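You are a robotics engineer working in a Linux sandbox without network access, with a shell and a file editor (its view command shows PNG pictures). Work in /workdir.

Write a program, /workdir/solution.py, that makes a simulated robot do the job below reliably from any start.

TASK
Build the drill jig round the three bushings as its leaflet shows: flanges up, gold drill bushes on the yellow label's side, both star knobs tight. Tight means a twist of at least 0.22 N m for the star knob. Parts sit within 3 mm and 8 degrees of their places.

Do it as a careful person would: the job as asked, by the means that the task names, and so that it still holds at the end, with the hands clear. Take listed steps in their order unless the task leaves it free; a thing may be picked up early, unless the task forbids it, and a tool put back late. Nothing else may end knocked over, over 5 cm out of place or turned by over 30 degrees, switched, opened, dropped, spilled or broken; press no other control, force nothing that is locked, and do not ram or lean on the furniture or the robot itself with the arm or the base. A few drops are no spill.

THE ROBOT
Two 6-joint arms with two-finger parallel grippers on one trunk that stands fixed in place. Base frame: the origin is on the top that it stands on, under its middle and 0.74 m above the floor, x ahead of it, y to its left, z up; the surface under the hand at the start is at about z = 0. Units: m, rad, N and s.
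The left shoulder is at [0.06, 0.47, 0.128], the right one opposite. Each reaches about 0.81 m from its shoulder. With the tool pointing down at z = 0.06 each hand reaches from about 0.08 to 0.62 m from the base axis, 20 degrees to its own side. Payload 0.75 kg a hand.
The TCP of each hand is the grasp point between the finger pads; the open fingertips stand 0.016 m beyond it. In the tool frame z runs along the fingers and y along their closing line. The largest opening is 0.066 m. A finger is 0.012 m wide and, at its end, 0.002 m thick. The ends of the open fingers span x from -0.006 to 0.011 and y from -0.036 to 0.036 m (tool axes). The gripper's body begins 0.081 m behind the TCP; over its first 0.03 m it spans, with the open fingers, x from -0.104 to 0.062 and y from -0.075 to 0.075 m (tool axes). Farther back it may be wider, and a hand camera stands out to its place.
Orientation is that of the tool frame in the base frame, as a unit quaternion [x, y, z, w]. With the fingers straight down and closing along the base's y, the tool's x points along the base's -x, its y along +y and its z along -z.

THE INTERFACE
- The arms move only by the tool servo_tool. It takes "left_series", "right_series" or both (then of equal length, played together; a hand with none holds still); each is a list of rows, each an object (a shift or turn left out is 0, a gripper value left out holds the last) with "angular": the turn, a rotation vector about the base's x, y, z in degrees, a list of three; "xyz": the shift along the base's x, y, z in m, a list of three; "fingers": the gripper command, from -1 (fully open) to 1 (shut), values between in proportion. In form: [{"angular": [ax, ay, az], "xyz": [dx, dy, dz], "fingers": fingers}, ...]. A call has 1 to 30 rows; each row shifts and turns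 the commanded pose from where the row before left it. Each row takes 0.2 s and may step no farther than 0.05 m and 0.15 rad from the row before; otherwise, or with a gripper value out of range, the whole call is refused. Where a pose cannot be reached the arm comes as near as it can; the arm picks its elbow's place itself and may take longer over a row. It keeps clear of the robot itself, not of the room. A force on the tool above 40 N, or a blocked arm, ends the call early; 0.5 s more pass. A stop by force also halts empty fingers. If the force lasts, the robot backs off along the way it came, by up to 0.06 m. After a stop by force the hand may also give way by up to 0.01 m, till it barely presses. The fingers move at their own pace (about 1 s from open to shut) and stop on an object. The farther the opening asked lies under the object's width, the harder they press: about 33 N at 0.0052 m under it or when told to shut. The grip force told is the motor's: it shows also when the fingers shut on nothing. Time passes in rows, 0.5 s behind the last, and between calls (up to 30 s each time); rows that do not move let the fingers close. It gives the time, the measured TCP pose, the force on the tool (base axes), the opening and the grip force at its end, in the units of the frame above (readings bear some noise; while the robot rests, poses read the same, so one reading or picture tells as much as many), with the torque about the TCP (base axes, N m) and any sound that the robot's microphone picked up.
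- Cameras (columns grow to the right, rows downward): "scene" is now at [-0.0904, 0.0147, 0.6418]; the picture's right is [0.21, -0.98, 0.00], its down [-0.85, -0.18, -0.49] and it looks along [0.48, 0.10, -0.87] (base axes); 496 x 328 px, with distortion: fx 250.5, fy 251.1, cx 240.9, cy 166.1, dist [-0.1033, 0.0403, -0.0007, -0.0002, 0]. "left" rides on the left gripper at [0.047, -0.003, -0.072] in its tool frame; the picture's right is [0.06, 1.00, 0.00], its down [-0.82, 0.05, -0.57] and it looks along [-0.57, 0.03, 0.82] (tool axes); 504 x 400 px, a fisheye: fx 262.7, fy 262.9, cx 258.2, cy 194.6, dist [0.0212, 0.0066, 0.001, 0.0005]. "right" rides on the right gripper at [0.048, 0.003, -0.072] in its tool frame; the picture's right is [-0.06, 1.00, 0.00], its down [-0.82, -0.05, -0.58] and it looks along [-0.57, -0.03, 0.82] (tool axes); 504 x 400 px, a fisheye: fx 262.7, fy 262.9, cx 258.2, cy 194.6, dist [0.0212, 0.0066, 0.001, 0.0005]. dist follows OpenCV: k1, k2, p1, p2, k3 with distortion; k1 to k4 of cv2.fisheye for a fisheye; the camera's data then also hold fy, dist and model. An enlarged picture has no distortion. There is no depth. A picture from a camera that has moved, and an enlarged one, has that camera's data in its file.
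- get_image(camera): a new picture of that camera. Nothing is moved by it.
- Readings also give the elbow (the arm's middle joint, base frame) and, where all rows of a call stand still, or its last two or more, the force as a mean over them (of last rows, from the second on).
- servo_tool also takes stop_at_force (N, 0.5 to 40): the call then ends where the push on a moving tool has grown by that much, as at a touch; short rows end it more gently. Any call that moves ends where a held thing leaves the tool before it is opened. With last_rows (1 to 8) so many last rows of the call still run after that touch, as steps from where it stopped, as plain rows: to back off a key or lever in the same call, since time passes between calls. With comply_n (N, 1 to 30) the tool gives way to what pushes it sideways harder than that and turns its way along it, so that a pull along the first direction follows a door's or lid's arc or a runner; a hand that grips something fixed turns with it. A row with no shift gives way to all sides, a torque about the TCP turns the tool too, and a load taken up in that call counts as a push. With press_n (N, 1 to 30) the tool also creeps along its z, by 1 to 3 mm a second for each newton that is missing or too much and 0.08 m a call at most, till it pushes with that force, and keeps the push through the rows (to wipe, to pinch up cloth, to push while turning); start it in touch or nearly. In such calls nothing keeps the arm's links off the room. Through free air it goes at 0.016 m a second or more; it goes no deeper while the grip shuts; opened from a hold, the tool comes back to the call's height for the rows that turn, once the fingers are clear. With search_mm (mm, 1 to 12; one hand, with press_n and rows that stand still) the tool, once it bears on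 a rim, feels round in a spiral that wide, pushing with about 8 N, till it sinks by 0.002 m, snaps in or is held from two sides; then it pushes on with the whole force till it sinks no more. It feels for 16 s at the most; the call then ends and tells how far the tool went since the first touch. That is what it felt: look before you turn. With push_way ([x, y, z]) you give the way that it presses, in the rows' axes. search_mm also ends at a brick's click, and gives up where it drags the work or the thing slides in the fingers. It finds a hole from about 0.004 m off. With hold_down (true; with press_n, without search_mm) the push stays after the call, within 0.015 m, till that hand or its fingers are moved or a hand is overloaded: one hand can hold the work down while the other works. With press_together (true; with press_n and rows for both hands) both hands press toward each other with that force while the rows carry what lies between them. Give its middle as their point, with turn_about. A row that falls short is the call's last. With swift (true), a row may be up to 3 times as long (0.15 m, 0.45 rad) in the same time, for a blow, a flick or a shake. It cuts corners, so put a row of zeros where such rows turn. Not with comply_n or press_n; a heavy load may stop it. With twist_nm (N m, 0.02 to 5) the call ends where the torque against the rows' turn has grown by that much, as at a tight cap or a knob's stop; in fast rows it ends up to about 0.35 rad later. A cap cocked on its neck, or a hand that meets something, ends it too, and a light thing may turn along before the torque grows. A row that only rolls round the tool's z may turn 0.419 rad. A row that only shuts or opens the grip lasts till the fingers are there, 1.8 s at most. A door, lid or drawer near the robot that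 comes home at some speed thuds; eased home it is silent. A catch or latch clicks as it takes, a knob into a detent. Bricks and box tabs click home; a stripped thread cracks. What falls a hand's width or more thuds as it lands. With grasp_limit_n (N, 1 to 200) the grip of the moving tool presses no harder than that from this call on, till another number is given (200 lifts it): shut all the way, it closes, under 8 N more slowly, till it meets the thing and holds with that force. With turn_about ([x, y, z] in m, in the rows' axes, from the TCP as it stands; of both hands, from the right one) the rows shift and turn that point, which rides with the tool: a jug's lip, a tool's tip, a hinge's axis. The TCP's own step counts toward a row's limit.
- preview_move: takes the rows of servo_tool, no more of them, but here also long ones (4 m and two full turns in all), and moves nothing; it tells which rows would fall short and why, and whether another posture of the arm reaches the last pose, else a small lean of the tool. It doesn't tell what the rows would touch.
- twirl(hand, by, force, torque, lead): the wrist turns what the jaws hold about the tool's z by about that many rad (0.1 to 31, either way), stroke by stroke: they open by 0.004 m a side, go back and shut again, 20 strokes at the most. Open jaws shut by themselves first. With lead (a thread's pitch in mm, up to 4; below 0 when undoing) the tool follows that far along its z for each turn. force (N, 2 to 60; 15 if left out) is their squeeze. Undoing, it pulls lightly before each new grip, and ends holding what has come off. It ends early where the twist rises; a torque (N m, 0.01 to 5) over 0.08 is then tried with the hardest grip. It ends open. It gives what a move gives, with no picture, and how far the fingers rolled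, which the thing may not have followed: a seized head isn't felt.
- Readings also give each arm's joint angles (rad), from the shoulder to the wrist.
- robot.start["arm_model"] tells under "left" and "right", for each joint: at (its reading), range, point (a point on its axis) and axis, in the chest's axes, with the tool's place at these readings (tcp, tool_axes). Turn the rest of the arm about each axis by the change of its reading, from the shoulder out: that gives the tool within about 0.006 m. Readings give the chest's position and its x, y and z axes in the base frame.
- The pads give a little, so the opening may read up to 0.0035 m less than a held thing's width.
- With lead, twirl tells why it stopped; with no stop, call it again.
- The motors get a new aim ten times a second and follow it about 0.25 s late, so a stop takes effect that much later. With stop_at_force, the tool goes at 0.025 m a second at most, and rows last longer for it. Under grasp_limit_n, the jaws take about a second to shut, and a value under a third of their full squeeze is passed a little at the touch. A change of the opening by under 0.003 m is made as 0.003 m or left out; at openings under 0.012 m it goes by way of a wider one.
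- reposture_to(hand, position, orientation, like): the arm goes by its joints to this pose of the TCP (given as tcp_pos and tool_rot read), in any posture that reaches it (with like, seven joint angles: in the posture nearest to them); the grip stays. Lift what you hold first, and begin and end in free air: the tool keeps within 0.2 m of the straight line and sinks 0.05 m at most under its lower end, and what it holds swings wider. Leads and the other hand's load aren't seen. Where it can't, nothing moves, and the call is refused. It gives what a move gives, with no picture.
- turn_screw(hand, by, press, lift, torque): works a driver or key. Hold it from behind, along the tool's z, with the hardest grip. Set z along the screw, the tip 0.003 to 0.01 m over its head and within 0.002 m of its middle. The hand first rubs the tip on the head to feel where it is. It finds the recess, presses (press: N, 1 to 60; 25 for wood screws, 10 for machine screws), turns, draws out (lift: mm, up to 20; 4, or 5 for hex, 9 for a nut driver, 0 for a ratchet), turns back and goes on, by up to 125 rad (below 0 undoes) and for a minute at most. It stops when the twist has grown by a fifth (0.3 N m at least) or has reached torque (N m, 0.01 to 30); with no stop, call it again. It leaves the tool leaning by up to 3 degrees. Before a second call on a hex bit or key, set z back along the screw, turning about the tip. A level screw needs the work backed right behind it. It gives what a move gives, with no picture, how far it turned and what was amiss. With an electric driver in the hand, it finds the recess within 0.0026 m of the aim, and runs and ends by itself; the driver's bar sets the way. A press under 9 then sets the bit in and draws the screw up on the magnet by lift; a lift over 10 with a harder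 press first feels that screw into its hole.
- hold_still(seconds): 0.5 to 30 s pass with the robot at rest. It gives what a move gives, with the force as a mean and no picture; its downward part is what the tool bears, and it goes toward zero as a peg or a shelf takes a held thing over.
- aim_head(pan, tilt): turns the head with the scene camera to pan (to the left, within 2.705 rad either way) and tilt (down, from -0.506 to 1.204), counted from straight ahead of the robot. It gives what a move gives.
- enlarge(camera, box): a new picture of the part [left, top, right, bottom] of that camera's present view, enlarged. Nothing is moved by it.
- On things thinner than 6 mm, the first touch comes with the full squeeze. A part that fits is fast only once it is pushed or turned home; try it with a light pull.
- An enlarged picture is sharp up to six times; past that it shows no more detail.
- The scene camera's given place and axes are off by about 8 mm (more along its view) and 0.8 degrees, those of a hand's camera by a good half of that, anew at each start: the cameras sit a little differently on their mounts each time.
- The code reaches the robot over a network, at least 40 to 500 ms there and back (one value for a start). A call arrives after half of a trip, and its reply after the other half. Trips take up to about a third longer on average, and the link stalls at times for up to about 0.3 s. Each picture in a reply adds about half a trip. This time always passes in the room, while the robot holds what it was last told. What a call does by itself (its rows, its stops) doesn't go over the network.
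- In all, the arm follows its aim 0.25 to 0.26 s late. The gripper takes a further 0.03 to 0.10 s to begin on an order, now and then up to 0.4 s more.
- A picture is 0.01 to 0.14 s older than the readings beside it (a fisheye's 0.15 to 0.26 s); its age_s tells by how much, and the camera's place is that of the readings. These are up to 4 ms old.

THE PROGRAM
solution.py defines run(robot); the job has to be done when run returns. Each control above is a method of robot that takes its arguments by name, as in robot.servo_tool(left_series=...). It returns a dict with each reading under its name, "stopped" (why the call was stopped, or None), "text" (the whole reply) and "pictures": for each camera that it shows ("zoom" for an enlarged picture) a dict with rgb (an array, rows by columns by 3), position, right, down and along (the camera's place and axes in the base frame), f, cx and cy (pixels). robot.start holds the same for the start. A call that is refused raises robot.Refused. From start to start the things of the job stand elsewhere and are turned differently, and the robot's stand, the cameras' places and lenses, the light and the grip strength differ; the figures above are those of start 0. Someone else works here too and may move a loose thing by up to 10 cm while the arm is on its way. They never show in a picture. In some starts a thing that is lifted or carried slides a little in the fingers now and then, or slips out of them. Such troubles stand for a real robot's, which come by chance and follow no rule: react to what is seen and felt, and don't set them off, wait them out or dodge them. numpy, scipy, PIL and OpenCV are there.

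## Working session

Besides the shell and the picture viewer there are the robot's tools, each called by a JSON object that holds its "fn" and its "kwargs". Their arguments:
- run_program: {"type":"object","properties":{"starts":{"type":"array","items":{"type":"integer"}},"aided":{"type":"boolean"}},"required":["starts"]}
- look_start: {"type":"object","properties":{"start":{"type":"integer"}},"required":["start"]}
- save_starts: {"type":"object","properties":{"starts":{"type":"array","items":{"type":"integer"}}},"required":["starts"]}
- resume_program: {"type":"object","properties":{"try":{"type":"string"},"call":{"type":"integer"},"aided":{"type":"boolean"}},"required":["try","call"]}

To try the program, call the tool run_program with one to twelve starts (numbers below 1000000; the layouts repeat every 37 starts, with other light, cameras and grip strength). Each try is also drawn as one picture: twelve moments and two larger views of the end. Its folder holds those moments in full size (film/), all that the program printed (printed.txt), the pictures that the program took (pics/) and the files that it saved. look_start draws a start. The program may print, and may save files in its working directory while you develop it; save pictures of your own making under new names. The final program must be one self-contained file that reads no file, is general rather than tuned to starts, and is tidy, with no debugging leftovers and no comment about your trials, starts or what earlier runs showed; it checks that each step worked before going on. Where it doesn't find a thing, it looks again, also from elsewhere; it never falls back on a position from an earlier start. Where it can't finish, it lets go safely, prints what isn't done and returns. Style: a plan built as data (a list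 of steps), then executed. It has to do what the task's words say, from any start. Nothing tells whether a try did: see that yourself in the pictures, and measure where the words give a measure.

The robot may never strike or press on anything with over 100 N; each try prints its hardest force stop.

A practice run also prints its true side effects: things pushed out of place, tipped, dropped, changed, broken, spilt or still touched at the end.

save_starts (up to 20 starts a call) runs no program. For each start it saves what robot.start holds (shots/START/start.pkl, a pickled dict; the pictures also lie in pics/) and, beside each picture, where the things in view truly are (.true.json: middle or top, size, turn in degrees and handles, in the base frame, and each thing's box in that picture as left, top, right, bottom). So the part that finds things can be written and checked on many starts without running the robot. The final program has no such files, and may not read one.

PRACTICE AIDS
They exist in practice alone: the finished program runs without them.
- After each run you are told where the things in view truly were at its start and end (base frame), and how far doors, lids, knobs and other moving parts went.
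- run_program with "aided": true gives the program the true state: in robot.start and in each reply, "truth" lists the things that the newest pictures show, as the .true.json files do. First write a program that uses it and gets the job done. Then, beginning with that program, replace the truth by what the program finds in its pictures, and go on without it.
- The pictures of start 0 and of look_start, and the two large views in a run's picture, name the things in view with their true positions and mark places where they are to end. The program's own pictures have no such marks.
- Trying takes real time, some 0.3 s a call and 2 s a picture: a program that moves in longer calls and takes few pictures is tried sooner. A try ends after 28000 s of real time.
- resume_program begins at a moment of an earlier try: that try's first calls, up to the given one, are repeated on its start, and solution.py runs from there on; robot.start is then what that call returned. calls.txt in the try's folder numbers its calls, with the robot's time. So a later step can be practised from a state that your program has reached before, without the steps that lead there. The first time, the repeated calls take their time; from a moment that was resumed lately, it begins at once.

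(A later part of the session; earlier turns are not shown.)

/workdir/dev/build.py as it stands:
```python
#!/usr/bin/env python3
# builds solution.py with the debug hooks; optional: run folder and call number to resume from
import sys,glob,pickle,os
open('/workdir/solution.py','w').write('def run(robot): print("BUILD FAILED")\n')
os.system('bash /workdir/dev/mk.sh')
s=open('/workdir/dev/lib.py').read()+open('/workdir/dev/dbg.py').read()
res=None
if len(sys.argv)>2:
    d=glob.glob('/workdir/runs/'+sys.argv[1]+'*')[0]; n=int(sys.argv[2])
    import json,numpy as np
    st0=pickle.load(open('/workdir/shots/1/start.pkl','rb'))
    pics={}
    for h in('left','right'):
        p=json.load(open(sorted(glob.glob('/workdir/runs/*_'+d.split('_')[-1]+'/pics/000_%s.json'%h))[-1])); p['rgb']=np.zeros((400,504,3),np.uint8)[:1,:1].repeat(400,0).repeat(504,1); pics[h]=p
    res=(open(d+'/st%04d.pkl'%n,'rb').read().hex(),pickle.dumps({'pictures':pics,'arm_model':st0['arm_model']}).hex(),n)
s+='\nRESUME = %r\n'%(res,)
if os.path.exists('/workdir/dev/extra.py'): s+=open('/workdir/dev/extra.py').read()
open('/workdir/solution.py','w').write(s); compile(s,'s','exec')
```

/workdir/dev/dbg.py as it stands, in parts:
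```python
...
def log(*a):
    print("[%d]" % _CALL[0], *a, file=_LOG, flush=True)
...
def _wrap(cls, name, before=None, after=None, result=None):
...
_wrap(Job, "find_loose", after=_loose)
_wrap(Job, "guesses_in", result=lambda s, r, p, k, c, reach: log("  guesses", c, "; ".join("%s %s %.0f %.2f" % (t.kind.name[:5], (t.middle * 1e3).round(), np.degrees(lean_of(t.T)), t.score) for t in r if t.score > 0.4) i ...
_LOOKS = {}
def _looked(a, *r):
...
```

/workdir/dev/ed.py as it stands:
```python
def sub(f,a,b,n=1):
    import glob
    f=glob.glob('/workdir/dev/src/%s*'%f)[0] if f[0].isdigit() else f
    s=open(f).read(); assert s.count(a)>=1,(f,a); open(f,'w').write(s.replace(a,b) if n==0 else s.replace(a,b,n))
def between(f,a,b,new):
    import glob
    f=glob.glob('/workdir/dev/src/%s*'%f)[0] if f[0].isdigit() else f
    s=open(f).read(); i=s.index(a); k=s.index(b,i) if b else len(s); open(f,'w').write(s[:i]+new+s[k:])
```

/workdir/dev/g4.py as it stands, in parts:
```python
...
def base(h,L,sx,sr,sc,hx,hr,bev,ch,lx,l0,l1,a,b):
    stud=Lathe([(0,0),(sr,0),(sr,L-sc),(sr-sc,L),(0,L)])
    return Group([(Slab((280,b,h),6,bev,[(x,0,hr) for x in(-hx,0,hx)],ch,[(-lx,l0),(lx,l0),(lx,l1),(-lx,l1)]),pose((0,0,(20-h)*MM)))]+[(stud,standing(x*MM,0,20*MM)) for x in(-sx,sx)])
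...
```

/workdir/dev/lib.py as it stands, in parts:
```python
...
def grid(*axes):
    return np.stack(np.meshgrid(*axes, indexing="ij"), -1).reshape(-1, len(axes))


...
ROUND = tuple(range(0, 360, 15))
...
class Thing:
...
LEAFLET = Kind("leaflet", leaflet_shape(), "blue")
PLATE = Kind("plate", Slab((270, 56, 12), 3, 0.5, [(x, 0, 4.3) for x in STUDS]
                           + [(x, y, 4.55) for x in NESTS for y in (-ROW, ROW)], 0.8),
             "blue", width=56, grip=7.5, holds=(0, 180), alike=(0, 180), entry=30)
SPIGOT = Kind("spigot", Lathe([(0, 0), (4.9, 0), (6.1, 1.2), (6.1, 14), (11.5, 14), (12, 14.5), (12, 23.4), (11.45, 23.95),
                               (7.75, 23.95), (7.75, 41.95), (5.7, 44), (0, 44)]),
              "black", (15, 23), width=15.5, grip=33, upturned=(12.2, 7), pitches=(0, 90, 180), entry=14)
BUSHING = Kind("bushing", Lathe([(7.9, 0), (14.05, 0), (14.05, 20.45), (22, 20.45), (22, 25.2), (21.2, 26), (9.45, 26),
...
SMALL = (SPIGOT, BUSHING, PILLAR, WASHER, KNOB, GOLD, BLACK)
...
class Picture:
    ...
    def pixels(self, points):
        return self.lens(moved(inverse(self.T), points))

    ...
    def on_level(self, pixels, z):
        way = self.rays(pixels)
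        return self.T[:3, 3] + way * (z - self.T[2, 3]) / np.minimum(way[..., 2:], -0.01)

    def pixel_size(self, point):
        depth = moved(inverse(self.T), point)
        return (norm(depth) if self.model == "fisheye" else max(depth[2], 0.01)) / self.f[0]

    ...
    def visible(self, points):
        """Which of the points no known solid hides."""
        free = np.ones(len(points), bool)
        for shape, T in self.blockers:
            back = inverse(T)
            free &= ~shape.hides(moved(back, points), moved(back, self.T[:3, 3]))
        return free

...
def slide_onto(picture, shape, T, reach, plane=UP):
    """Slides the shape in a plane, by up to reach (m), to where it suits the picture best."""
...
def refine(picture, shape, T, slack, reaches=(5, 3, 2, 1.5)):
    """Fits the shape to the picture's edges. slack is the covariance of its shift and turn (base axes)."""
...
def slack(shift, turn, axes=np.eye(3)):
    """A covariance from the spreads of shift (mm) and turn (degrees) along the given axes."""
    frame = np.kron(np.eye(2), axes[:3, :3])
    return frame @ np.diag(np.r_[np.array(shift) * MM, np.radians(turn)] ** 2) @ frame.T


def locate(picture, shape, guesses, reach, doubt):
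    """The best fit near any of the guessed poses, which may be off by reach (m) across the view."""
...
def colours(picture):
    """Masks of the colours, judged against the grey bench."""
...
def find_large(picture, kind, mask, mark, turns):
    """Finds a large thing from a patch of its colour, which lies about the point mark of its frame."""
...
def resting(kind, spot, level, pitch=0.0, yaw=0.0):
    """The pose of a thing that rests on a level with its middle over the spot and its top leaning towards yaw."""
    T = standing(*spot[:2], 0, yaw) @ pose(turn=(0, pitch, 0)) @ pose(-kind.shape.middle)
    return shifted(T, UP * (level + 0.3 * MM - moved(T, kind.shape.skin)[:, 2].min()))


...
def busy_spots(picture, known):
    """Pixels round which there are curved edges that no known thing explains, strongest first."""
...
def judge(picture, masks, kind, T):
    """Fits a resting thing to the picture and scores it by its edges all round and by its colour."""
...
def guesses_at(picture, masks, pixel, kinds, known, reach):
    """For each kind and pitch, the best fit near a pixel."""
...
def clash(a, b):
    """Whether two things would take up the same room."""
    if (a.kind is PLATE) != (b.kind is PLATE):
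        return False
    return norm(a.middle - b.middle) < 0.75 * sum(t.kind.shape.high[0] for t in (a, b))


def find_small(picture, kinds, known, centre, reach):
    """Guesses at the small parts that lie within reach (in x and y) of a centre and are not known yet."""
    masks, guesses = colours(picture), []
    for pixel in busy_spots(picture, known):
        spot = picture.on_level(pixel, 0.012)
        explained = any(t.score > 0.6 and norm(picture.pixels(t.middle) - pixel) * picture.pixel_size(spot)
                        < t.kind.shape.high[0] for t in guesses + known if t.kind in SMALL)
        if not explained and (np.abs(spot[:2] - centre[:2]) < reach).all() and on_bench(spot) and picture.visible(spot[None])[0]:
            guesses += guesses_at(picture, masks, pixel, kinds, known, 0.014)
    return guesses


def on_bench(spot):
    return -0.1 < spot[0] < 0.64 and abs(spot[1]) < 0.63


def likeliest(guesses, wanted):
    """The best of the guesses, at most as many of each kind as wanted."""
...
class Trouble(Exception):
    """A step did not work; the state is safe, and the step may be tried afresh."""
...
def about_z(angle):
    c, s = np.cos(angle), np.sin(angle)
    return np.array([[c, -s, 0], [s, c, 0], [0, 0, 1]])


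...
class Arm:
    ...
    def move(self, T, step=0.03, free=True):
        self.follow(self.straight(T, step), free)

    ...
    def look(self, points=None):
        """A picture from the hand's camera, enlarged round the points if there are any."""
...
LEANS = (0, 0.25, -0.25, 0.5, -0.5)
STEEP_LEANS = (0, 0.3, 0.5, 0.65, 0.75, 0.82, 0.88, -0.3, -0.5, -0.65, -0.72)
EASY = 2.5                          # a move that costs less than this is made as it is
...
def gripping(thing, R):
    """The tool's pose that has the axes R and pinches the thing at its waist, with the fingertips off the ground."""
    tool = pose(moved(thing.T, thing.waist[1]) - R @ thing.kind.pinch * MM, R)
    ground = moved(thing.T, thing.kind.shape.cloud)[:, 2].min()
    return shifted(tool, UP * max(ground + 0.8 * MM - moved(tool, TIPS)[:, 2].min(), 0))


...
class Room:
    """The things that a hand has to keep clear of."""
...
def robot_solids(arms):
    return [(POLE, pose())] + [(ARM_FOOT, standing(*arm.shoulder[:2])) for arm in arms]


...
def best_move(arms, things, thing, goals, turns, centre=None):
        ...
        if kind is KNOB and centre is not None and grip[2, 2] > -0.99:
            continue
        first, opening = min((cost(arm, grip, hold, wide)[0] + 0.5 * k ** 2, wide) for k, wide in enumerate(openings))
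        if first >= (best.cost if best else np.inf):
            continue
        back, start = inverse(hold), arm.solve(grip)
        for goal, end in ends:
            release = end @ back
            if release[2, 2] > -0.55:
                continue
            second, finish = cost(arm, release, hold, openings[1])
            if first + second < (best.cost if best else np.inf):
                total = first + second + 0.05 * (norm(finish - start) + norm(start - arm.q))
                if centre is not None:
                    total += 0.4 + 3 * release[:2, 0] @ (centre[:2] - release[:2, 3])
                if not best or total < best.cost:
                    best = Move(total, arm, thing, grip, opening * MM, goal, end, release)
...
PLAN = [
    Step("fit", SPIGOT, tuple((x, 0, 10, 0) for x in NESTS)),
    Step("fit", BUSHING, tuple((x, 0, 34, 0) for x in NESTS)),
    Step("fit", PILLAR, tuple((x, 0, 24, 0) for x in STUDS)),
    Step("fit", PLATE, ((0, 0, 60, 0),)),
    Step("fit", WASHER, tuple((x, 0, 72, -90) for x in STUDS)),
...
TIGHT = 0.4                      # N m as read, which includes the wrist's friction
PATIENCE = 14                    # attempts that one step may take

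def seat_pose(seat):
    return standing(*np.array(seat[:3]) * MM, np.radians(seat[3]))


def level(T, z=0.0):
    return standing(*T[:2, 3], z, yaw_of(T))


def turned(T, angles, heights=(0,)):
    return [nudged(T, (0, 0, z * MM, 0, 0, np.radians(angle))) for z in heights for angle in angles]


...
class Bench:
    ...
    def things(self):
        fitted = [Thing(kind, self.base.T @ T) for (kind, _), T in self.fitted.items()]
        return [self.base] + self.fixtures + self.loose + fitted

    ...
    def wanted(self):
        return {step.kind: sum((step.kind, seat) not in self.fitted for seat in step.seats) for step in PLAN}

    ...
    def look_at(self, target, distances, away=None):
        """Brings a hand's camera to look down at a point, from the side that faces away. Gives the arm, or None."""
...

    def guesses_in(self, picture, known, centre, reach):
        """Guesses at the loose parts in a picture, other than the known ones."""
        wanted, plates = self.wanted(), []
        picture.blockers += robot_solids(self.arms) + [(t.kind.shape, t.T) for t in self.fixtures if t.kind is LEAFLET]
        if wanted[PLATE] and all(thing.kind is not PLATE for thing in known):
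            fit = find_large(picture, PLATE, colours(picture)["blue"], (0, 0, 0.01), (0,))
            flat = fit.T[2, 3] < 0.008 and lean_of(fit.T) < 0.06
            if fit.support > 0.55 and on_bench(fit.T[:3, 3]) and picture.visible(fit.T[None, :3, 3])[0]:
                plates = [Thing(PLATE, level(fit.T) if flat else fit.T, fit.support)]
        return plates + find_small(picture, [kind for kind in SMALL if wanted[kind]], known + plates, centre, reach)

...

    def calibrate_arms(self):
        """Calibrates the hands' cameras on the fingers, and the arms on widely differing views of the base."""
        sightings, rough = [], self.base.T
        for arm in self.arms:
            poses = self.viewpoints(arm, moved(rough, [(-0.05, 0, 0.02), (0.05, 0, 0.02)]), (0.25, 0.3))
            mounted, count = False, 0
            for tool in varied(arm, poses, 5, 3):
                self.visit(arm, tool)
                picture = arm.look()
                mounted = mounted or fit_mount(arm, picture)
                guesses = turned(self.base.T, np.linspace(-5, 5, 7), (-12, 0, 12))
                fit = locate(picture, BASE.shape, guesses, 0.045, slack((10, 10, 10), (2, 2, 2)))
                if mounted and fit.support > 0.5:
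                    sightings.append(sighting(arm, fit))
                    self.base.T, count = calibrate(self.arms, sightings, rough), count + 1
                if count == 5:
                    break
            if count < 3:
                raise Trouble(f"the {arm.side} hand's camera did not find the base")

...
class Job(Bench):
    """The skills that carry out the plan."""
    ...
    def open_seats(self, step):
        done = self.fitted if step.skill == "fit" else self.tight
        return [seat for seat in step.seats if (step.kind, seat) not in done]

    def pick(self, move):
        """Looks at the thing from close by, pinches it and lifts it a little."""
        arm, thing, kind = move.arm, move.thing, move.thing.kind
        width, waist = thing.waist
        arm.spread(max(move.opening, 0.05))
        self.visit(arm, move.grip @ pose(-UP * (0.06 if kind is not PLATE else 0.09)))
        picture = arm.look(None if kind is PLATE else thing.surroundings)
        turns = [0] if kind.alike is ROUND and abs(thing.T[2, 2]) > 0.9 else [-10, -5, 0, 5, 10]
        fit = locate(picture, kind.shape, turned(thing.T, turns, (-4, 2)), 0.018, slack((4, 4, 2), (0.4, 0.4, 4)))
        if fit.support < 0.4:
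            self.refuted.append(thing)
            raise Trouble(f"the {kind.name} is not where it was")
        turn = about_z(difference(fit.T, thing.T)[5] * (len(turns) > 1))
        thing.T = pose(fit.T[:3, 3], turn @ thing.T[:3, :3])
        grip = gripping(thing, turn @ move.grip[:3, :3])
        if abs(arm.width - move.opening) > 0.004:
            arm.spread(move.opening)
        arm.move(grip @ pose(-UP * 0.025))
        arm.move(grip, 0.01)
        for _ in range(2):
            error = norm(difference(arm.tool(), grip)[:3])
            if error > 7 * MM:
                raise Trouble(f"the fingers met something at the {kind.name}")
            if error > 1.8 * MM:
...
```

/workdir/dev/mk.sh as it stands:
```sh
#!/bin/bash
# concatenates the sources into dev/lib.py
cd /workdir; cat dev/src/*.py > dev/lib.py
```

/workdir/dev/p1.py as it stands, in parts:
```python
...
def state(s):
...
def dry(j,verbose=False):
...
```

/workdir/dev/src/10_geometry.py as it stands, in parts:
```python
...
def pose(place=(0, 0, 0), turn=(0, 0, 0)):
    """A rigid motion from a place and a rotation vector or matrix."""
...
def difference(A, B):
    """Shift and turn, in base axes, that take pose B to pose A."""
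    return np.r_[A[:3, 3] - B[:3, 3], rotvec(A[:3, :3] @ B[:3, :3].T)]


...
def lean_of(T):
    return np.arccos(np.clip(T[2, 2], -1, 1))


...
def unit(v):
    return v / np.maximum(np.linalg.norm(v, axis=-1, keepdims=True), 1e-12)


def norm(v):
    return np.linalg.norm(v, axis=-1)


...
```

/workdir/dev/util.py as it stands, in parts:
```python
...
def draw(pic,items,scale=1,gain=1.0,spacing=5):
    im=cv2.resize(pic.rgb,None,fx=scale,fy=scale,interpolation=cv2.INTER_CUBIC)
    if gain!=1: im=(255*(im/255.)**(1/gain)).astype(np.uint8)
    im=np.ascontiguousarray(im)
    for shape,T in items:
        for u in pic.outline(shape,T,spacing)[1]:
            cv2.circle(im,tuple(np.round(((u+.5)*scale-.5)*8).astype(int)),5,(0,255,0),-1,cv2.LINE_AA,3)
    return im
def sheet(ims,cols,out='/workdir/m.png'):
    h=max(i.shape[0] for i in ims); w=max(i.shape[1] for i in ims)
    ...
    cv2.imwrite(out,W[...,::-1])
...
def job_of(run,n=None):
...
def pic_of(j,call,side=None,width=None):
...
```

View /workdir/m.png

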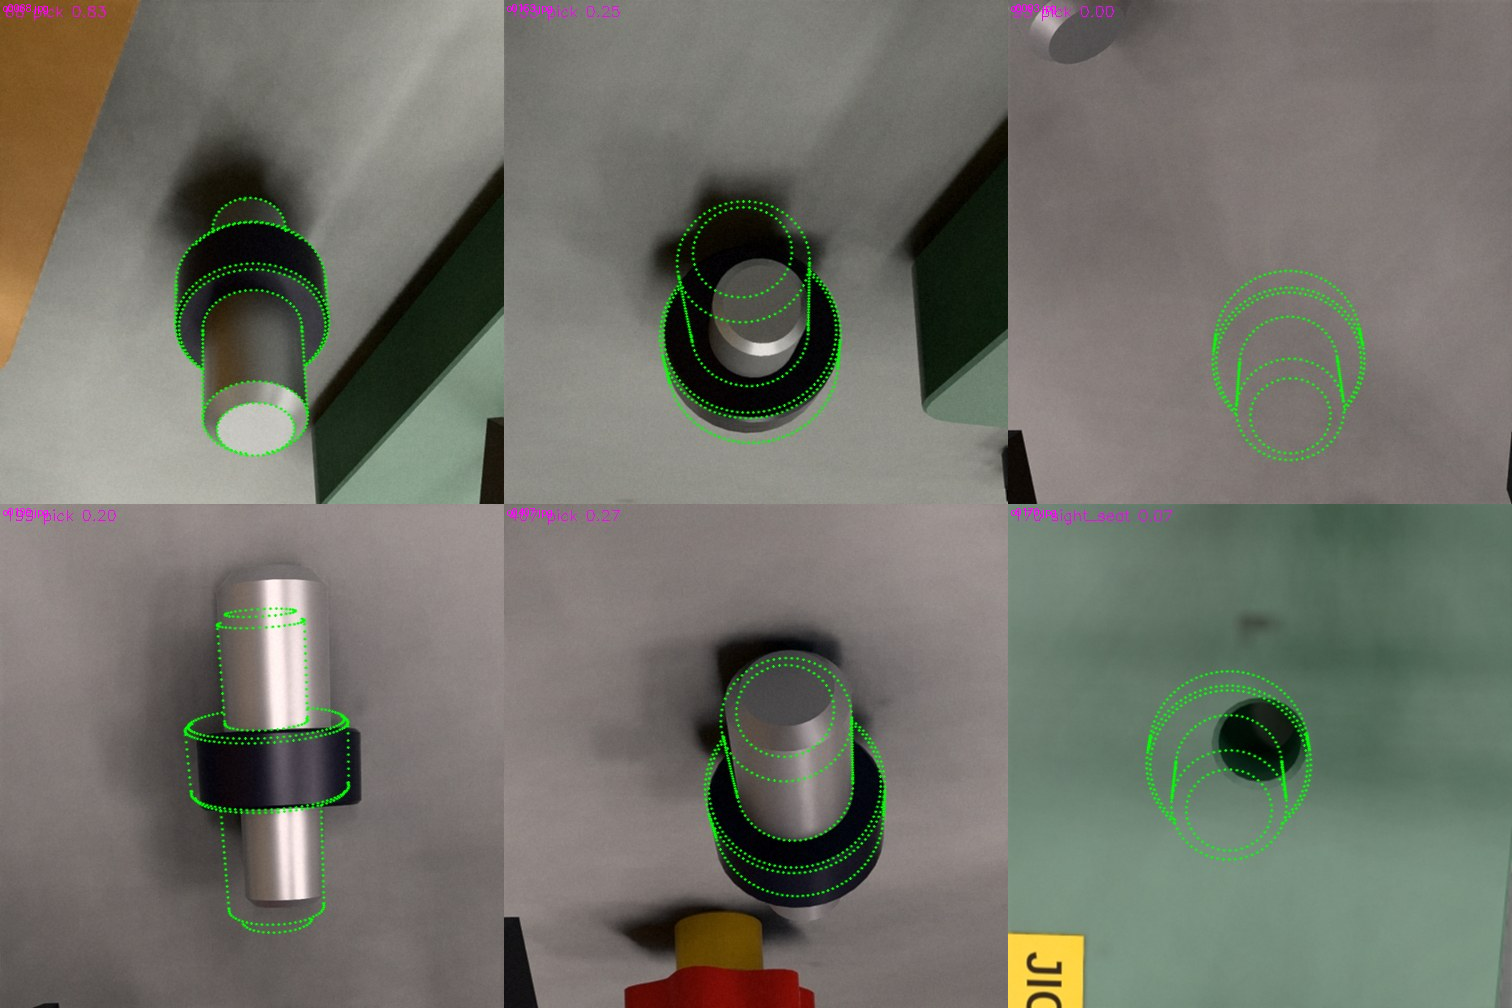

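```bash
cd /workdir/dev; cat > d1.py <<'EOF'
from util import *
import time
j=job_of('030_start8',403)
ims=[]
for call in (389,391,199,407):
    p=pic_of(j,call); masks=colours(p)
    spot=np.array([.423,-.171,0.012])
    res=[]
    for yaw in range(0,360,20):
        T,s=slide_onto(p,SPIGOT.shape,resting(SPIGOT,spot,0,np.pi/2,np.radians(yaw)),0.014)
        t=judge(p,masks,SPIGOT,T); res.append((yaw,s,t))
    print(call,'px %.2f'%(p.pixel_size(spot)*1e3),' '.join('%d:%.2f/%.2f'%(y,s,t.score) for y,s,t in sorted(res,key=lambda r:-r[1])[:6]))
    t=max(res,key=lambda r:r[2].score)[2]
    if call<392 and call>380:
        c=p.pixels(spot).astype(int); im=draw(p,[(SPIGOT.shape,t.T)],5,spacing=2); ims.append(im[max(0,(c[1]-40)*5):(c[1]+40)*5,max(0,(c[0]-40)*5):(c[0]+40)*5])
    else: ims.append(cv2.resize(draw(p,[(SPIGOT.shape,t.T)]),(400,400)))
sheet(ims,4)
EOF
python3 d1.py
```

```text
389 px 1.15 160:0.27/0.41 340:0.25/0.31 0:0.17/0.24 60:0.16/0.00 140:0.16/0.22 240:0.15/0.14
391 px 1.32 80:0.30/0.04 260:0.30/0.05 160:0.23/0.32 280:0.20/0.17 240:0.20/0.12 100:0.19/0.16
199 px 0.15 260:0.27/0.04 80:0.26/0.06 60:0.20/0.05 160:0.20/0.19 240:0.19/0.05 100:0.17/0.05
407 px 0.14 160:0.31/0.26 340:0.21/0.12 180:0.19/0.17 0:0.18/0.10 120:0.17/0.18 140:0.17/0.20
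```

View /workdir/m.png

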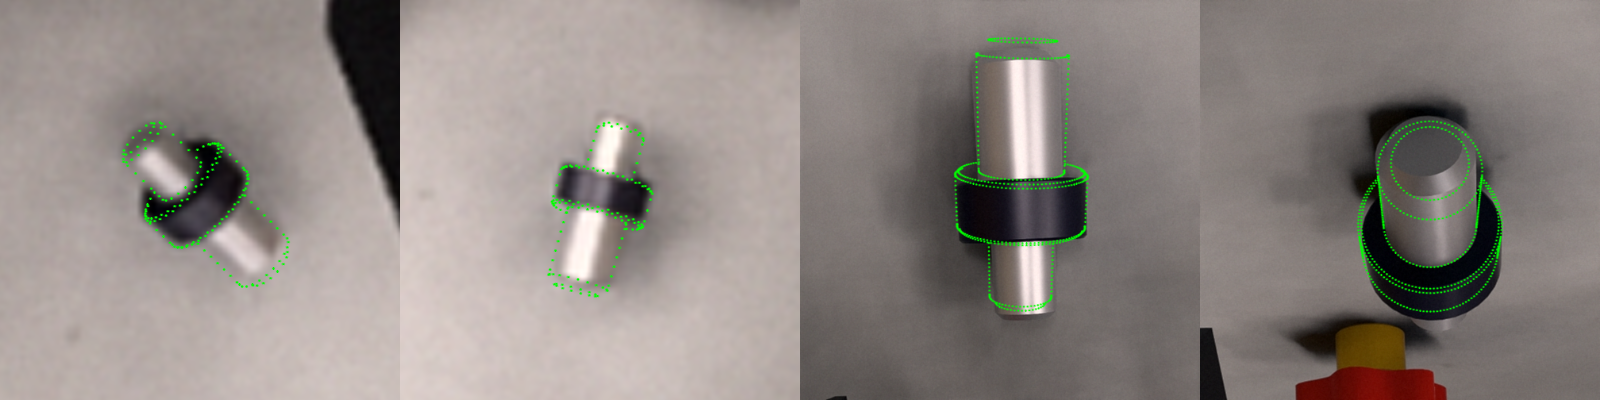

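```bash
cd /workdir/dev; sed -i 's/np.pi\/2,np.radians(yaw)/np.radians(103),np.radians(yaw)/' d1.py; cat >> d1.py <<'EOF'
j=job_of('030_start0',148); p=pic_of(j,153); masks=colours(p)
for pitch in (90,103):
  res=[]
  for yaw in range(0,360,20):
    T,s=slide_onto(p,SPIGOT.shape,resting(SPIGOT,np.array([.373,-.083,0]),0,np.radians(pitch),np.radians(yaw)),0.014)
    res.append((yaw,refine(p,SPIGOT.shape,T,slack((4,4,2),(.4,.4,8)),(8,6,4,2,1.5)).support))
  print(pitch,sorted(res,key=lambda r:-r[1])[:3])
for call in (199,407):
  j=job_of('030_start8',403); p=pic_of(j,call)
  f=locate(p,SPIGOT.shape,turned(resting(SPIGOT,spot,0,np.radians(103),np.radians(164)),[-10,-5,0,5,10],(-4,2)),0.018,slack((4,4,2),(.4,.4,4))); print(f.support,np.degrees(lean_of(f.T)))
EOF
python3 d1.py
```

```text
389 px 1.15 160:0.39/0.55 180:0.24/0.35 0:0.18/0.23 340:0.17/0.21 280:0.17/0.22 120:0.17/0.27
391 px 1.32 160:0.31/0.36 240:0.18/0.01 80:0.18/0.03 260:0.16/0.14 180:0.16/0.20 100:0.15/0.17
199 px 0.15 160:0.29/0.27 80:0.21/0.01 260:0.17/0.05 60:0.16/0.06 280:0.16/0.10 240:0.15/0.07
407 px 0.14 160:0.45/0.45 340:0.31/0.22 0:0.22/0.06 320:0.21/0.09 180:0.20/0.24 120:0.18/0.18
90 [(20, np.float64(0.20677966101694914)), (200, np.float64(0.2006269592476489)), (40, np.float64(0.1901931649331352))]
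103 [(20, np.float64(0.41479099678456594)), (0, np.float64(0.24920127795527156)), (180, np.float64(0.2082758620689655))]
0.6728187919463087 103.04673229913192
0.7181303116147308 103.30817790798396
```

```bash
cd /workdir/dev; cat > e.py <<'EOF'
from ed import *
sub('25', 'upturned=(12.2, 7), pitches=(0, 90, 180), entry=14)', 'upturned=(12.2, 7), pitches=(0, 103, 90, 180), entry=14)')
sub('60', "fitted = [Thing(kind, self.base.T @ T) for", "fitted = [Thing(kind, self.base.T @ T, 1.0) for")
between('35', "def find_small(", "def on_bench", '''def twins(picture, a, b):
    """Whether two things of a kind are one and the same in the picture."""
    eye = picture.T[:3, 3]
    way = unit(a.middle - eye)
    return a.kind is b.kind and norm(np.cross(b.middle - eye, way)) < a.kind.shape.high[0]


def find_small(picture, kinds, known, centre, reach):
    """Guesses at the small parts that lie within reach (in x and y) of a centre and are not known yet."""
    masks, guesses = colours(picture), []
    for pixel in busy_spots(picture, known):
        spot = picture.on_level(pixel, 0.012)
        explained = any(t.score > 0.6 and norm(picture.pixels(t.middle) - pixel) * picture.pixel_size(spot)
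                        < t.kind.shape.high[0] for t in guesses + known if t.kind in SMALL)
        near = (np.abs(spot[:2] - centre[:2]) < reach).all()
        if near and not explained and on_bench(spot) and picture.visible(spot[None])[0]:
            guesses += guesses_at(picture, masks, pixel, kinds, known, 0.014)
    return [guess for guess in guesses if not any(twins(picture, guess, thing) for thing in known)]


''')
between('60', "    def guesses_in(self", "    def calibrate_arms", '''    def guesses_in(self, picture, kinds, known, centre, reach):
        """Guesses at the parts of these kinds in a picture, other than the known ones."""
        plates = []
        picture.blockers += robot_solids(self.arms) + [(t.kind.shape, t.T) for t in self.fixtures if t.kind is LEAFLET]
        if PLATE in kinds:
            fit = find_large(picture, PLATE, colours(picture)["blue"], (0, 0, 0.01), (0,))
            flat = fit.T[2, 3] < 0.008 and lean_of(fit.T) < 0.06
            if fit.support > 0.55 and on_bench(fit.T[:3, 3]) and picture.visible(fit.T[None, :3, 3])[0]:
                plates = [Thing(PLATE, level(fit.T) if flat else fit.T, fit.support)]
        return plates + find_small(picture, [kind for kind in SMALL if kind in kinds], known + plates, centre, reach)

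    def examine(self, arm, thing):
        """The thing as an enlarged picture from the hand's camera shows it, scored by how well it fits."""
        kind = thing.kind
        picture = arm.look(None if kind is PLATE else thing.surroundings)
        turns = [0] if kind.alike is ROUND and abs(thing.T[2, 2]) > 0.9 else [-10, -5, 0, 5, 10]
        fit = locate(picture, kind.shape, turned(thing.T, turns, (-4, 2)), 0.018, slack((4, 4, 2), (0.4, 0.4, 4)))
        turn = about_z(difference(fit.T, thing.T)[5] * (len(turns) > 1))
        return Thing(kind, pose(fit.T[:3, 3], turn @ thing.T[:3, :3]), fit.support * (fit.count > 40))

    def search(self, target, missing, known, hints):
        """The missing parts that a hand's camera makes sure of round a target."""
        arm, found = self.look_at(target, (0.25, 0.3, 0.35)), []
        if arm:
            guesses = self.guesses_in(arm.look(), missing, known, target, 0.2)
            guesses += [hint for hint in hints if norm(hint.middle - target) < 0.2]
            for guess in sorted(guesses, key=lambda guess: -guess.score)[:8]:
                if guess.score > 0.3 and not any(clash(guess, thing) and thing.score > 0.65 for thing in found):
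                    found.append(self.examine(arm, guess))
        return [thing for thing in found if thing.score > SURE]

    def find_loose(self, sharp):
        """Finds the loose parts in the scene's picture, and looks with the hands for those that it leaves in doubt."""
        self.loose, wanted = [], self.wanted()
        guesses = self.guesses_in(sharp, [kind for kind in wanted if wanted[kind]], self.things(), np.zeros(2), np.inf)
        guesses = [guess for guess in guesses if not any(
            guess.kind is old.kind and norm(guess.middle - old.middle) < 0.008
            and abs(lean_of(guess.T) - lean_of(old.T)) < 0.1 for old in self.refuted)]
        targets = list(grid((0.08, 0.28, 0.48), (-0.45, -0.15, 0.15, 0.45), [0.012]))
        while True:
            self.loose = likeliest(guesses, wanted)
            doubtful = [thing for thing in self.loose if thing.score < SURE]
            missing = [kind for kind in wanted if sum(t.kind is kind and t.score >= SURE for t in self.loose) < wanted[kind]]
            if not targets or not missing:
                return
            hints = np.array([thing.middle for thing in doubtful + self.refuted[-1:]] or [self.base.T[:3, 3]])
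            target = targets.pop(int(np.argmin([norm(hints - target).min() for target in targets])))
            guesses += self.search(target, missing, [thing for thing in self.things() if thing not in doubtful], doubtful)

''')
between('60', "        picture = arm.look(None if kind is PLATE else thing.surroundings)\n        turns = [0] if kind.alike is ROUND and abs(thing.T[2, 2]) > 0.9 else [-10, -5, 0, 5, 10]\n        fit = locate(picture, kind.shape, turned(thing.T, turns, (-4, 2)), 0.018, slack((4, 4, 2), (0.4, 0.4, 4)))\n        if fit.support < 0.4:", "        if abs(arm.width - move.opening)", '''        seen = self.examine(arm, thing)
        if seen.score < 0.4:
            self.refuted.append(thing)
            raise Trouble(f"the {kind.name} is not where it was")
        grip = gripping(seen, seen.T[:3, :3] @ thing.T[:3, :3].T @ move.grip[:3, :3])
        thing.T = seen.T
''')
sub('60', "PATIENCE = 14 ", "SURE = 0.52                      # the score from which a thing counts as found\nPATIENCE = 14 ")
sub('/workdir/dev/dbg.py', "result=lambda s, r, p, k, c, reach:", "result=lambda s, r, p, kinds, k, c, reach:")
sub('/workdir/dev/dbg.py', "for t in r if t.score > 0.4) if", "for t in r if t.score > 0.3) if")
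sub('/workdir/dev/dbg.py', '_LOOKS = {}', '''_wrap(Job, "examine", result=lambda s, r, a, t: log("   examined", t.kind.name, (r.middle * 1e3).round(), "%.0f %.2f -> %.2f" % (np.degrees(lean_of(t.T)), t.score, r.score)))
_LOOKS = {}''')
EOF
python3 e.py && grep -n "STATE" ../runs/030_start0/log.txt | head -5; grep -n "STATE" ../runs/030_start8/log.txt | head -5; for s in 4 6; do grep -E "TROUBLE|STOP|WIGGLE|INSERT False|SETDOWN|hold.*tilt|PICK.*pitch [1-9]" ../runs/030_start$s/log.txt | grep -v "it sank and bears" | cut -c1-170; done
```

```text
20:[40] STATE
47:[64] STATE
78:[121] STATE
106:[148] STATE
122:[170] STATE
18:[39] STATE
45:[63] STATE
72:[88] STATE
100:[143] STATE
126:[195] STATE
[67] TROUBLE the spigot is not where it was
[105] PICK t=223 right spigot at [ 413. -548.   12.] pitch 90 lean 0.88 yaw 125 -> [100.  40.   0.] cost 4.52 open 32
[116]  SETDOWN
[254]  SETDOWN
[296]  SETDOWN
[314]       servo_tool STOP: stopped in row 5 (right hand): the held thing left the tool; the commanded pose is now the measured one []
[314] TROUBLE the right arm was stopped in row 5 (right hand): the held thing left the tool; the commanded pose is now the measured one
[343]    hold [ 2.64 -0.05 12.46] axis [-14.06  -0.27] at [  4.08 -68.59 125.41] tilt [-0.34 -0.22] yaw 179.5 F [-5.  8. -7.]
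[349]    hold [ 2.63 -0.06 12.46] axis [-14.4   -0.29] at [-0.99 -0.34 87.84] tilt [-0.1  -0.47] yaw 180.0 F [ 1. -0. -2.]
[351]    hold [ 2.65 -0.03 12.44] axis [-14.44  -0.18] at [-1.09 -0.15 82.07] tilt [-0.72 -0.38] yaw 180.0 F [  9. -11.  -4.]
[353]    hold [ 2.61 -0.03 12.5 ] axis [-15.05  -0.1 ] at [-1.06 -0.36 76.78] tilt [-0.3  -0.39] yaw 179.9 F [-1.  1. -4.]
[355]    hold [ 2.62 -0.04 12.53] axis [-16.04  -0.08] at [-0.74 -0.05 69.76] tilt [ 0.41 -0.57] yaw 180.0 F [ 5. -6. -2.]
[357]    hold [ 2.63 -0.03 12.53] axis [-16.28  -0.03] at [-0.77 -0.08 66.02] tilt [-0.34 -0.34] yaw 180.0 F [  8. -10.  -4.]
[359]    hold [ 2.63 -0.04 12.54] axis [-16.72   0.  ] at [-0.66 -0.05 61.28] tilt [-0.17 -0.37] yaw -179.9 F [ 2. -4. -0.]
[396]  SETDOWN
[517]       servo_tool STOP: stopped in row 4 (left hand): the torque grew by the amount asked; the commanded pose is now the measured one []
[567]       servo_tool STOP: stopped in row 3 (right hand): the torque grew by the amount asked; the commanded pose is now the measured one []
[205] TROUBLE the fingers missed the pillar
[284]    hold [ 2.52 -0.19 12.54] axis [0.6  0.11] at [ -1.89 -69.82 122.83] tilt [0.03 0.22] yaw 179.8 F [-2.  6. -6.]
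[290]    hold [ 2.72 -0.15 12.36] axis [0.72 0.38] at [-0.63  0.83 90.38] tilt [-0.11 -0.21] yaw 179.8 F [-1.  0. 12.]
[292]    hold [ 2.7  -0.15 12.37] axis [0.7  0.39] at [-0.69  0.71 90.23] tilt [-0.14 -0.18] yaw 179.8 F [-1.  4. 14.]
[294]    hold [ 2.71 -0.14 12.31] axis [0.68 0.34] at [-1.09 -0.13 83.14] tilt [ 0.37 -0.08] yaw 179.8 F [ 0.  1. -2.]
[296]    hold [ 2.34  0.09 12.85] axis [0.96 0.25] at [-0.96  0.26 76.24] tilt [-0.21 -0.32] yaw 179.7 F [-1. -2. -2.]
[298]    hold [ 2.7  -0.14 12.31] axis [0.9  0.26] at [-1.17  0.33 72.82] tilt [-0.19 -0.23] yaw 179.9 F [-0.  1.  6.]
[300]    hold [ 2.07 -0.15 12.25] axis [2.5  0.21] at [-0.57  0.34 67.46] tilt [-1.69 -0.26] yaw 179.8 F [ 0.  1. -2.]
[302]    hold [ 1.65  0.1  12.84] axis [2.67 0.12] at [-0.21  0.4  61.75] tilt [-0.22 -0.23] yaw 179.5 F [-6.  8. -1.]
[385]  SETDOWN
[458]       servo_tool STOP: stopped in row 4 (left hand): the torque grew by the amount asked; the commanded pose is now the measured one []
[510]       servo_tool STOP: stopped in row 3 (right hand): the torque grew by the amount asked; the commanded pose is now the measured one []
[582] TROUBLE the gold drill bush is not where it was
[603] PICK t=1284 right gold drill bush at [177. -30.   7.] pitch 90 lean 0.00 yaw 93 -> [180. -30.   7.] cost 0.42 open 31
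[614]  SETDOWN
[623] PICK t=1337 left gold drill bush at [182. -19.   8.] pitch 90 lean 0.88 yaw 90 -> [180. -20.   0.] cost 6.48 open 31
[633]  SETDOWN
[701]  SETDOWN
[734] PICK t=1567 left black drill bush at [102. 147.   7.] pitch 90 lean 0.88 yaw 19 -> [100. 140.   0.] cost 4.85 open 31
[743]  SETDOWN
```

```bash
cd /workdir/dev; cat > extra.py <<'EOF'

_fit = Job.fit
def fit(self, step):
    if step.kind is not SPIGOT: raise KeyboardInterrupt
    _fit(self, step)
Job.fit = fit
EOF
cat > lg.sh <<'EOF'
#!/bin/bash
grep -E "${P:-PICK|TROUBLE|STOP|SEAT|INSERT|SETDOWN|examined|END|Error}" /workdir/runs/$1*/log.txt | grep -v "it sank and bears" | sed -E 's/; the commanded pose is now the measured one//; s/ +/ /g; s/ drill bush//' | cut -c1-${W:-130} | head -${N:-60}
EOF
chmod +x lg.sh; python3 build.py 030_start8 88 && echo built
```

```text
built
```

{"fn": "resume_program", "kwargs": {"try": "030_start8", "call": 88}}

```text
start 8: the program ran to its end; ended at 1075 s after 282 calls; force stops 0; side effects: none; picture: runs/031_start8/film.png
truly, at the start (base frame, m): jig base middle [0.285, 0.03, 0.045], turned -90.0 degrees; locating spigot middle [0.073, -0.341, 0.022], turned 88.0 degrees; undrilled bushing middle [0.241, 0.483, 0.013], turned 167.0 degrees; gold drill bush middle [0.094, -0.159, 0.011], turned -58.0 degrees; black drill bush middle [0.101, 0.081, 0.007], turned 120.0 degrees; locating spigot middle [0.357, 0.045, 0.022], turned 100.0 degrees; undrilled bushing middle [0.376, 0.363, 0.013], turned 33.0 degrees; gold drill bush middle [0.237, -0.381, 0.011], turned -70.0 degrees; black drill bush middle [0.367, -0.335, 0.011], turned 160.0 degrees; locating spigot middle [0.368, -0.154, 0.022], turned 157.0 degrees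; undrilled bushing middle [-0.001, 0.301, 0.013], turned -13.0 degrees; gold drill bush middle [0.421, -0.059, 0.011], turned -32.0 degrees; black drill bush middle [0.132, -0.269, 0.011], turned 36.0 degrees; bush plate middle [0.152, 0.026, 0.006], turned -103.0 degrees; spacer pillar middle [0.046, 0.184, 0.018], turned 60.0 degrees; slotted washer middle [0.392, 0.264, 0.005], turned -7.0 degrees
truly, at the end (base frame, m): jig base middle [0.285, 0.03, 0.045], turned -90.0 degrees; locating spigot middle [0.285, -0.032, 0.032], turned 150.0 degrees; undrilled bushing middle [0.241, 0.483, 0.013], turned 167.0 degrees; gold drill bush middle [0.094, -0.159, 0.011], turned -58.0 degrees; black drill bush middle [0.101, 0.081, 0.007], turned 120.0 degrees; locating spigot middle [0.285, 0.092, 0.032], turned 85.0 degrees; undrilled bushing middle [0.376, 0.363, 0.013], turned 33.0 degrees; gold drill bush middle [0.237, -0.381, 0.011], turned -70.0 degrees; black drill bush middle [0.367, -0.335, 0.011], turned 160.0 degrees; locating spigot middle [0.428, -0.17, 0.012], turned 13.0 degrees; undrilled bushing middle [-0.001, 0.301, 0.013], turned -13.0 degrees; gold drill bush middle [0.421, -0.059, 0.011], turned -32.0 degrees; black drill bush middle [0.132, -0.269, 0.011], turned 36.0 degrees; bush plate middle [0.152, 0.026, 0.006], turned -103.0 degrees; spacer pillar middle [0.046, 0.184, 0.018], turned 60.0 degrees; slotted washer middle [0.392, 0.264, 0.005], turned -7.0 degrees
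Trying again: the spigot is not where it was.
Trying again: no spigot can be reached.
Trying again: no spigot can be reached.
Trying again: no spigot can be reached.
Trying again: no spigot can be reached.
Trying again: no spigot can be reached.
Trying again: no spigot can be reached.
Trying again: no spigot can be reached.
Trying again: no spigot can be reached.
Trying again: no spigot can be reached.
Trying again: no spigot can be reached.
Trying again: no spigot can be reached.
Trying again: no spigot can be reached.
Trying again: no spigot can be reached.
Not done: fit spigot (1 of 3).
Not done: fit bushing (3 of 3).
Not done: fit pillar (2 of 2).
Not done: fit plate (1 of 1).
Not done: fit washer (2 of 2).
Not done: fit star knob (2 of 2).
Not done: tighten star knob (2 of 2).
Not done: fit gold drill bush (3 of 3).
Not done: fit black drill bush (3 of 3).
fitted 2 tight 0 real 1095 s
```

```bash
cd /workdir/dev; ./lg.sh 031; python3 build.py 030_start0 64 && echo built
```

```text
[88] PICK t=0 right spigot at [ 363. -155. 22.] pitch 0 lean 0.00 yaw -45 -> [280. 31. 10.] cost 0.86 open 32
[93] examined spigot [ 352. -145. 28.] 0 0.58 -> 0.00
[93] TROUBLE the spigot is not where it was
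[110] examined black [95. 81. 10.] 0 0.52 -> 0.28
[111] examined black [98. 80. 9.] 90 0.49 -> 0.78
[112] examined black [193. 74. 7.] 0 0.32 -> 0.00
[112] TROUBLE no spigot can be reached
[127] examined spigot [ 423. -171. 13.] 103 0.56 -> 0.67
[128] examined spigot [ 623. -123. 12.] 90 0.32 -> 0.31
[128] TROUBLE no spigot can be reached
[143] examined spigot [ 424. -172. 13.] 103 0.55 -> 0.65
[144] examined spigot [ 425. -174. 8.] 90 0.45 -> 0.21
[145] examined spigot [ 421. -171. 10.] 90 0.40 -> 0.27
[146] examined spigot [ 618. -125. 10.] 90 0.33 -> 0.34
[147] examined black [ 427. -175. 10.] 90 0.30 -> 0.27
[148] examined black [ 294. -143. 4.] 90 0.30 -> 0.00
[152] examined black [93. 78. 5.] 0 0.51 -> 0.31
[153] examined black [93. 76. 8.] 180 0.43 -> 0.27
[154] examined black [95. 80. 8.] 0 0.37 -> 0.31
[155] examined black [193. 77. 13.] 0 0.34 -> 0.00
[159] examined black [ 400. -146. 12.] 0 0.39 -> 0.00
[160] examined black [ 188. -227. 30.] 90 0.32 -> 0.00
[164] examined black [102. 83. 3.] 0 0.62 -> 0.40
[165] examined black [99. 82. 9.] 90 0.56 -> 0.77
[165] TROUBLE no spigot can be reached
[180] examined spigot [ 424. -171. 13.] 103 0.53 -> 0.67
[180] TROUBLE no spigot can be reached
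[195] examined spigot [ 424. -171. 14.] 103 0.53 -> 0.66
[196] examined spigot [ 302. -157. 15.] 103 0.30 -> 0.00
[196] TROUBLE no spigot can be reached
[211] examined spigot [ 424. -172. 14.] 103 0.54 -> 0.64
[212] examined spigot [ 426. -175. 13.] 90 0.44 -> 0.20
[213] examined spigot [ 420. -170. 10.] 90 0.39 -> 0.27
[214] examined spigot [ 615. -126. 14.] 90 0.33 -> 0.40
[218] examined black [94. 79. 5.] 0 0.52 -> 0.28
[219] examined black [93. 77. 7.] 180 0.45 -> 0.31
[220] examined black [96. 82. 13.] 0 0.36 -> 0.30
[221] examined black [195. 73. 7.] 0 0.34 -> 0.00
[225] examined black [ 190. -229. 24.] 90 0.32 -> 0.00
[229] examined black [102. 83. 3.] 0 0.62 -> 0.43
[230] examined black [98. 81. 8.] 90 0.57 -> 0.76
[230] TROUBLE no spigot can be reached
[245] examined spigot [ 424. -172. 13.] 103 0.55 -> 0.68
[246] examined spigot [ 629. -115. 21.] 90 0.33 -> 0.35
[247] examined spigot [ 303. -157. 9.] 103 0.32 -> 0.00
[247] TROUBLE no spigot can be reached
[262] examined spigot [ 424. -172. 12.] 103 0.54 -> 0.66
[262] TROUBLE no spigot can be reached
[277] examined spigot [ 423. -172. 14.] 103 0.55 -> 0.67
[277] TROUBLE no spigot can be reached
[292] examined spigot [ 424. -172. 13.] 103 0.53 -> 0.63
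[293] examined spigot [ 427. -174. 14.] 90 0.46 -> 0.20
[294] examined spigot [ 422. -171. 12.] 90 0.37 -> 0.29
[298] examined black [94. 79. 4.] 0 0.50 -> 0.30
[299] examined black [94. 76. 7.] 180 0.46 -> 0.29
[300] examined black [98. 81. 10.] 90 0.46 -> 0.78
[301] examined black [194. 75. 12.] 0 0.34 -> 0.00
[301] TROUBLE no spigot can be reached
[316] examined spigot [ 424. -171. 13.] 103 0.54 -> 0.63
[317] examined spigot [ 427. -174. 14.] 90 0.44 -> 0.20
built
```

```bash
cd /workdir/dev; cat p1.py; grep -h "see pick" ../runs/030_start[046]/log.txt ../runs/021*/log.txt | awk '{print $5}' | sort -n | awk '{printf "%s ", $1}'; grep -A4 "^\[105\] PICK" ../runs/030_start4/log.txt | grep see
```

```text
from s2 import *
import os
class R: pass
def state(s):
    r=R(); r.start=pickle.load(open('/workdir/shots/%d/start.pkl'%s,'rb')); j=Job(r); f='/workdir/dev/cache_%d.pkl'%s
    kinds=[BASE,RACK,LEAFLET,PLATE,*SMALL]
    if not os.path.exists(f):
        p,C,K=large(s); j.base=Thing(BASE,level(K[0].T)); j.fixtures=[Thing(k.kind,level(k.T)) for k in K[2:]]
        j.look_at=lambda *a:None; j.find_loose(p)
        pickle.dump([(kinds.index(t.kind),t.T,t.score) for t in j.things()],open(f,'wb'))
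    th=[Thing(kinds[k],T,sc) for k,T,sc in pickle.load(open(f,'rb'))]; j.base=th[0]; j.fixtures=th[1:3]; j.loose=th[3:]
    return j
def dry(j,verbose=False):
    t0=time.time(); out=[]
    def pick(m):
        j.loose.remove(m.thing); m.arm.held=m.thing; m.arm.q=m.arm.solve(m.grip); j.m=m
        rel=m.end@inverse(inverse(m.grip)@facing(m.thing,m.grip))
        out.append('%s%s%.1f'%(m.arm.side[0],m.thing.kind.name[:2].upper(),m.cost)+('(%.0f %.2f>%.2f)'%(np.degrees(lean_of(m.thing.T)),-np.arcsin(m.grip[2,0]),-np.arcsin(rel[2,0])) if m.cost>2.2 else ''))
    def check(arm,kind,seat): j.fitted[kind,seat]=seat_pose(seat); return True
    def set_down(arm,T): arm.held.T=T; j.loose.append(arm.held); out[-1]+='v'
    j.pick,j.insert,j.set_down,j.check_seat,j.let_go=pick,lambda *a:True,set_down,check,lambda *a:0
    j.tighten=lambda st:j.tight.add((KNOB,j.open_seats(st)[0]))
    try:
        while j.next_step() and len(out)<45: getattr(j,j.next_step().skill)(j.next_step())
    except Trouble as e: out.append(str(e))
    return '%.0fs '%(time.time()-t0)+' '.join(out)
if __name__=='__main__':
  for s in map(int,sys.argv[1:]):
    j=state(s); print(s,len(j.loose),[(t.kind.name[:5],round(t.score,2)) for t in j.loose if t.score<.55],dry(j),flush=True)
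0.00 0.11 0.24 0.25 0.28 0.33 0.43 0.48 0.53 0.53 0.54 0.55 0.58 0.62 0.62 0.63 0.65 0.65 0.66 0.67 0.67 0.67 0.67 0.67 0.68 0.69 0.69 0.69 0.70 0.70 0.71 0.72 0.72 0.72 0.73 0.75 0.75 0.75 0.76 0.76 0.76 0.77 0.77 0.78 0.78 0.79 0.79 0.79 0.79 0.79 0.79 0.79 0.80 0.80 0.80 0.80 0.81 0.81 0.81 0.81 0.82 0.82 0.82 0.82 0.82 0.82 0.82 0.82 0.83 0.83 0.83 0.83 0.83 0.84 0.84 0.85 0.86 0.86 0.86 0.86 0.87 0.87 0.87 0.87 0.88 0.88 0.88 0.88 0.88 0.88 0.89 0.89 0.89 0.90 0.90 0.91 0.92 0.93 0.93 0.95 0.96 0.96 0.99 1.00 [109]    see pick sup 0.86 n 510 d [ 4.09  4.16 -1.86] [-0.03 -0.02 13.71]
```

```bash
cd /workdir/dev; cat > e.py <<'EOF'
from ed import *
sub('50', "0.82, 0.88, -0.3", "0.82, 0.88, 0.94, -0.3")
sub('50', "release[2, 2] > -0.55", "release[2, 2] > -0.45")
EOF
python3 e.py; bash mk.sh; cat > p2.py <<'EOF'
from p1 import *
def trial(s,kind,pitch,rng):
    j=state(s); out=[]
    for st in PLAN:
        if st.kind is kind: break
        if st.skill=='fit':
            for seat in st.seats: j.fitted[st.kind,seat]=seat_pose(seat)
            j.loose=[t for t in j.loose if t.kind is not st.kind]
    mine=[t for t in j.loose if t.kind is kind]
    if not mine: return None
    th=mine[rng.integers(len(mine))]; j.loose=[t for t in j.loose if t.kind is not kind]
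    for seat in st.seats[1:]: j.fitted[kind,seat]=seat_pose(seat)
    tree=cKDTree(Room(j.things(),j.arms).points[:,:2])
    for _ in range(200):
        a=rng.uniform(0,6.28); spot=th.middle+rng.uniform(.04,.1)*np.array([np.cos(a),np.sin(a),0])
        if tree.query(spot[:2])[0]>kind.shape.high[0]+.012: break
    t=Thing(kind,resting(kind,spot,0,np.radians(pitch),rng.uniform(0,6.28)),.7); j.loose.append(t)
    j.next_step=lambda:st if j.open_seats(st) else None
    return (spot[:2]*1e3).round(),dry(j)
if __name__=='__main__':
    kind=globals()[sys.argv[1]]; pitch=int(sys.argv[2]); rng=np.random.default_rng(int(sys.argv[4]) if len(sys.argv)>4 else 0); bad=0; n=int(sys.argv[3]); mv=[]
    for k in range(n):
        s=[1,4,5,6,8,11,12,13,14,17][k%10]; r=trial(s,kind,pitch,rng)
        if r is None: continue
        if 'reached' in r[1] or r[1].count('v')>3: bad+=1; print('  ',k,s,*r,flush=True)
        else: mv.append(r[1].count('v'))
    print(kind.name,pitch,'bad',bad,'of',n,'set-downs',np.bincount(mv))
EOF
export OMP_NUM_THREADS=1; (time python3 p2.py SPIGOT 103 30) > a.txt 2>&1 & python3 p2.py SPIGOT 90 30 > b.txt 2>&1; wait; cat a.txt b.txt | cut -c1-200
```

```text
   9 17 [ 212. -577.] 2s no spigot can be reached
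spigot 103 bad 1 of 30 set-downs [ 0  9 19  1]

real	1m29.956s
user	1m28.914s
sys	0m0.211s
   9 17 [ 212. -577.] 2s no spigot can be reached
spigot 90 bad 1 of 30 set-downs [ 0 15 14]
```

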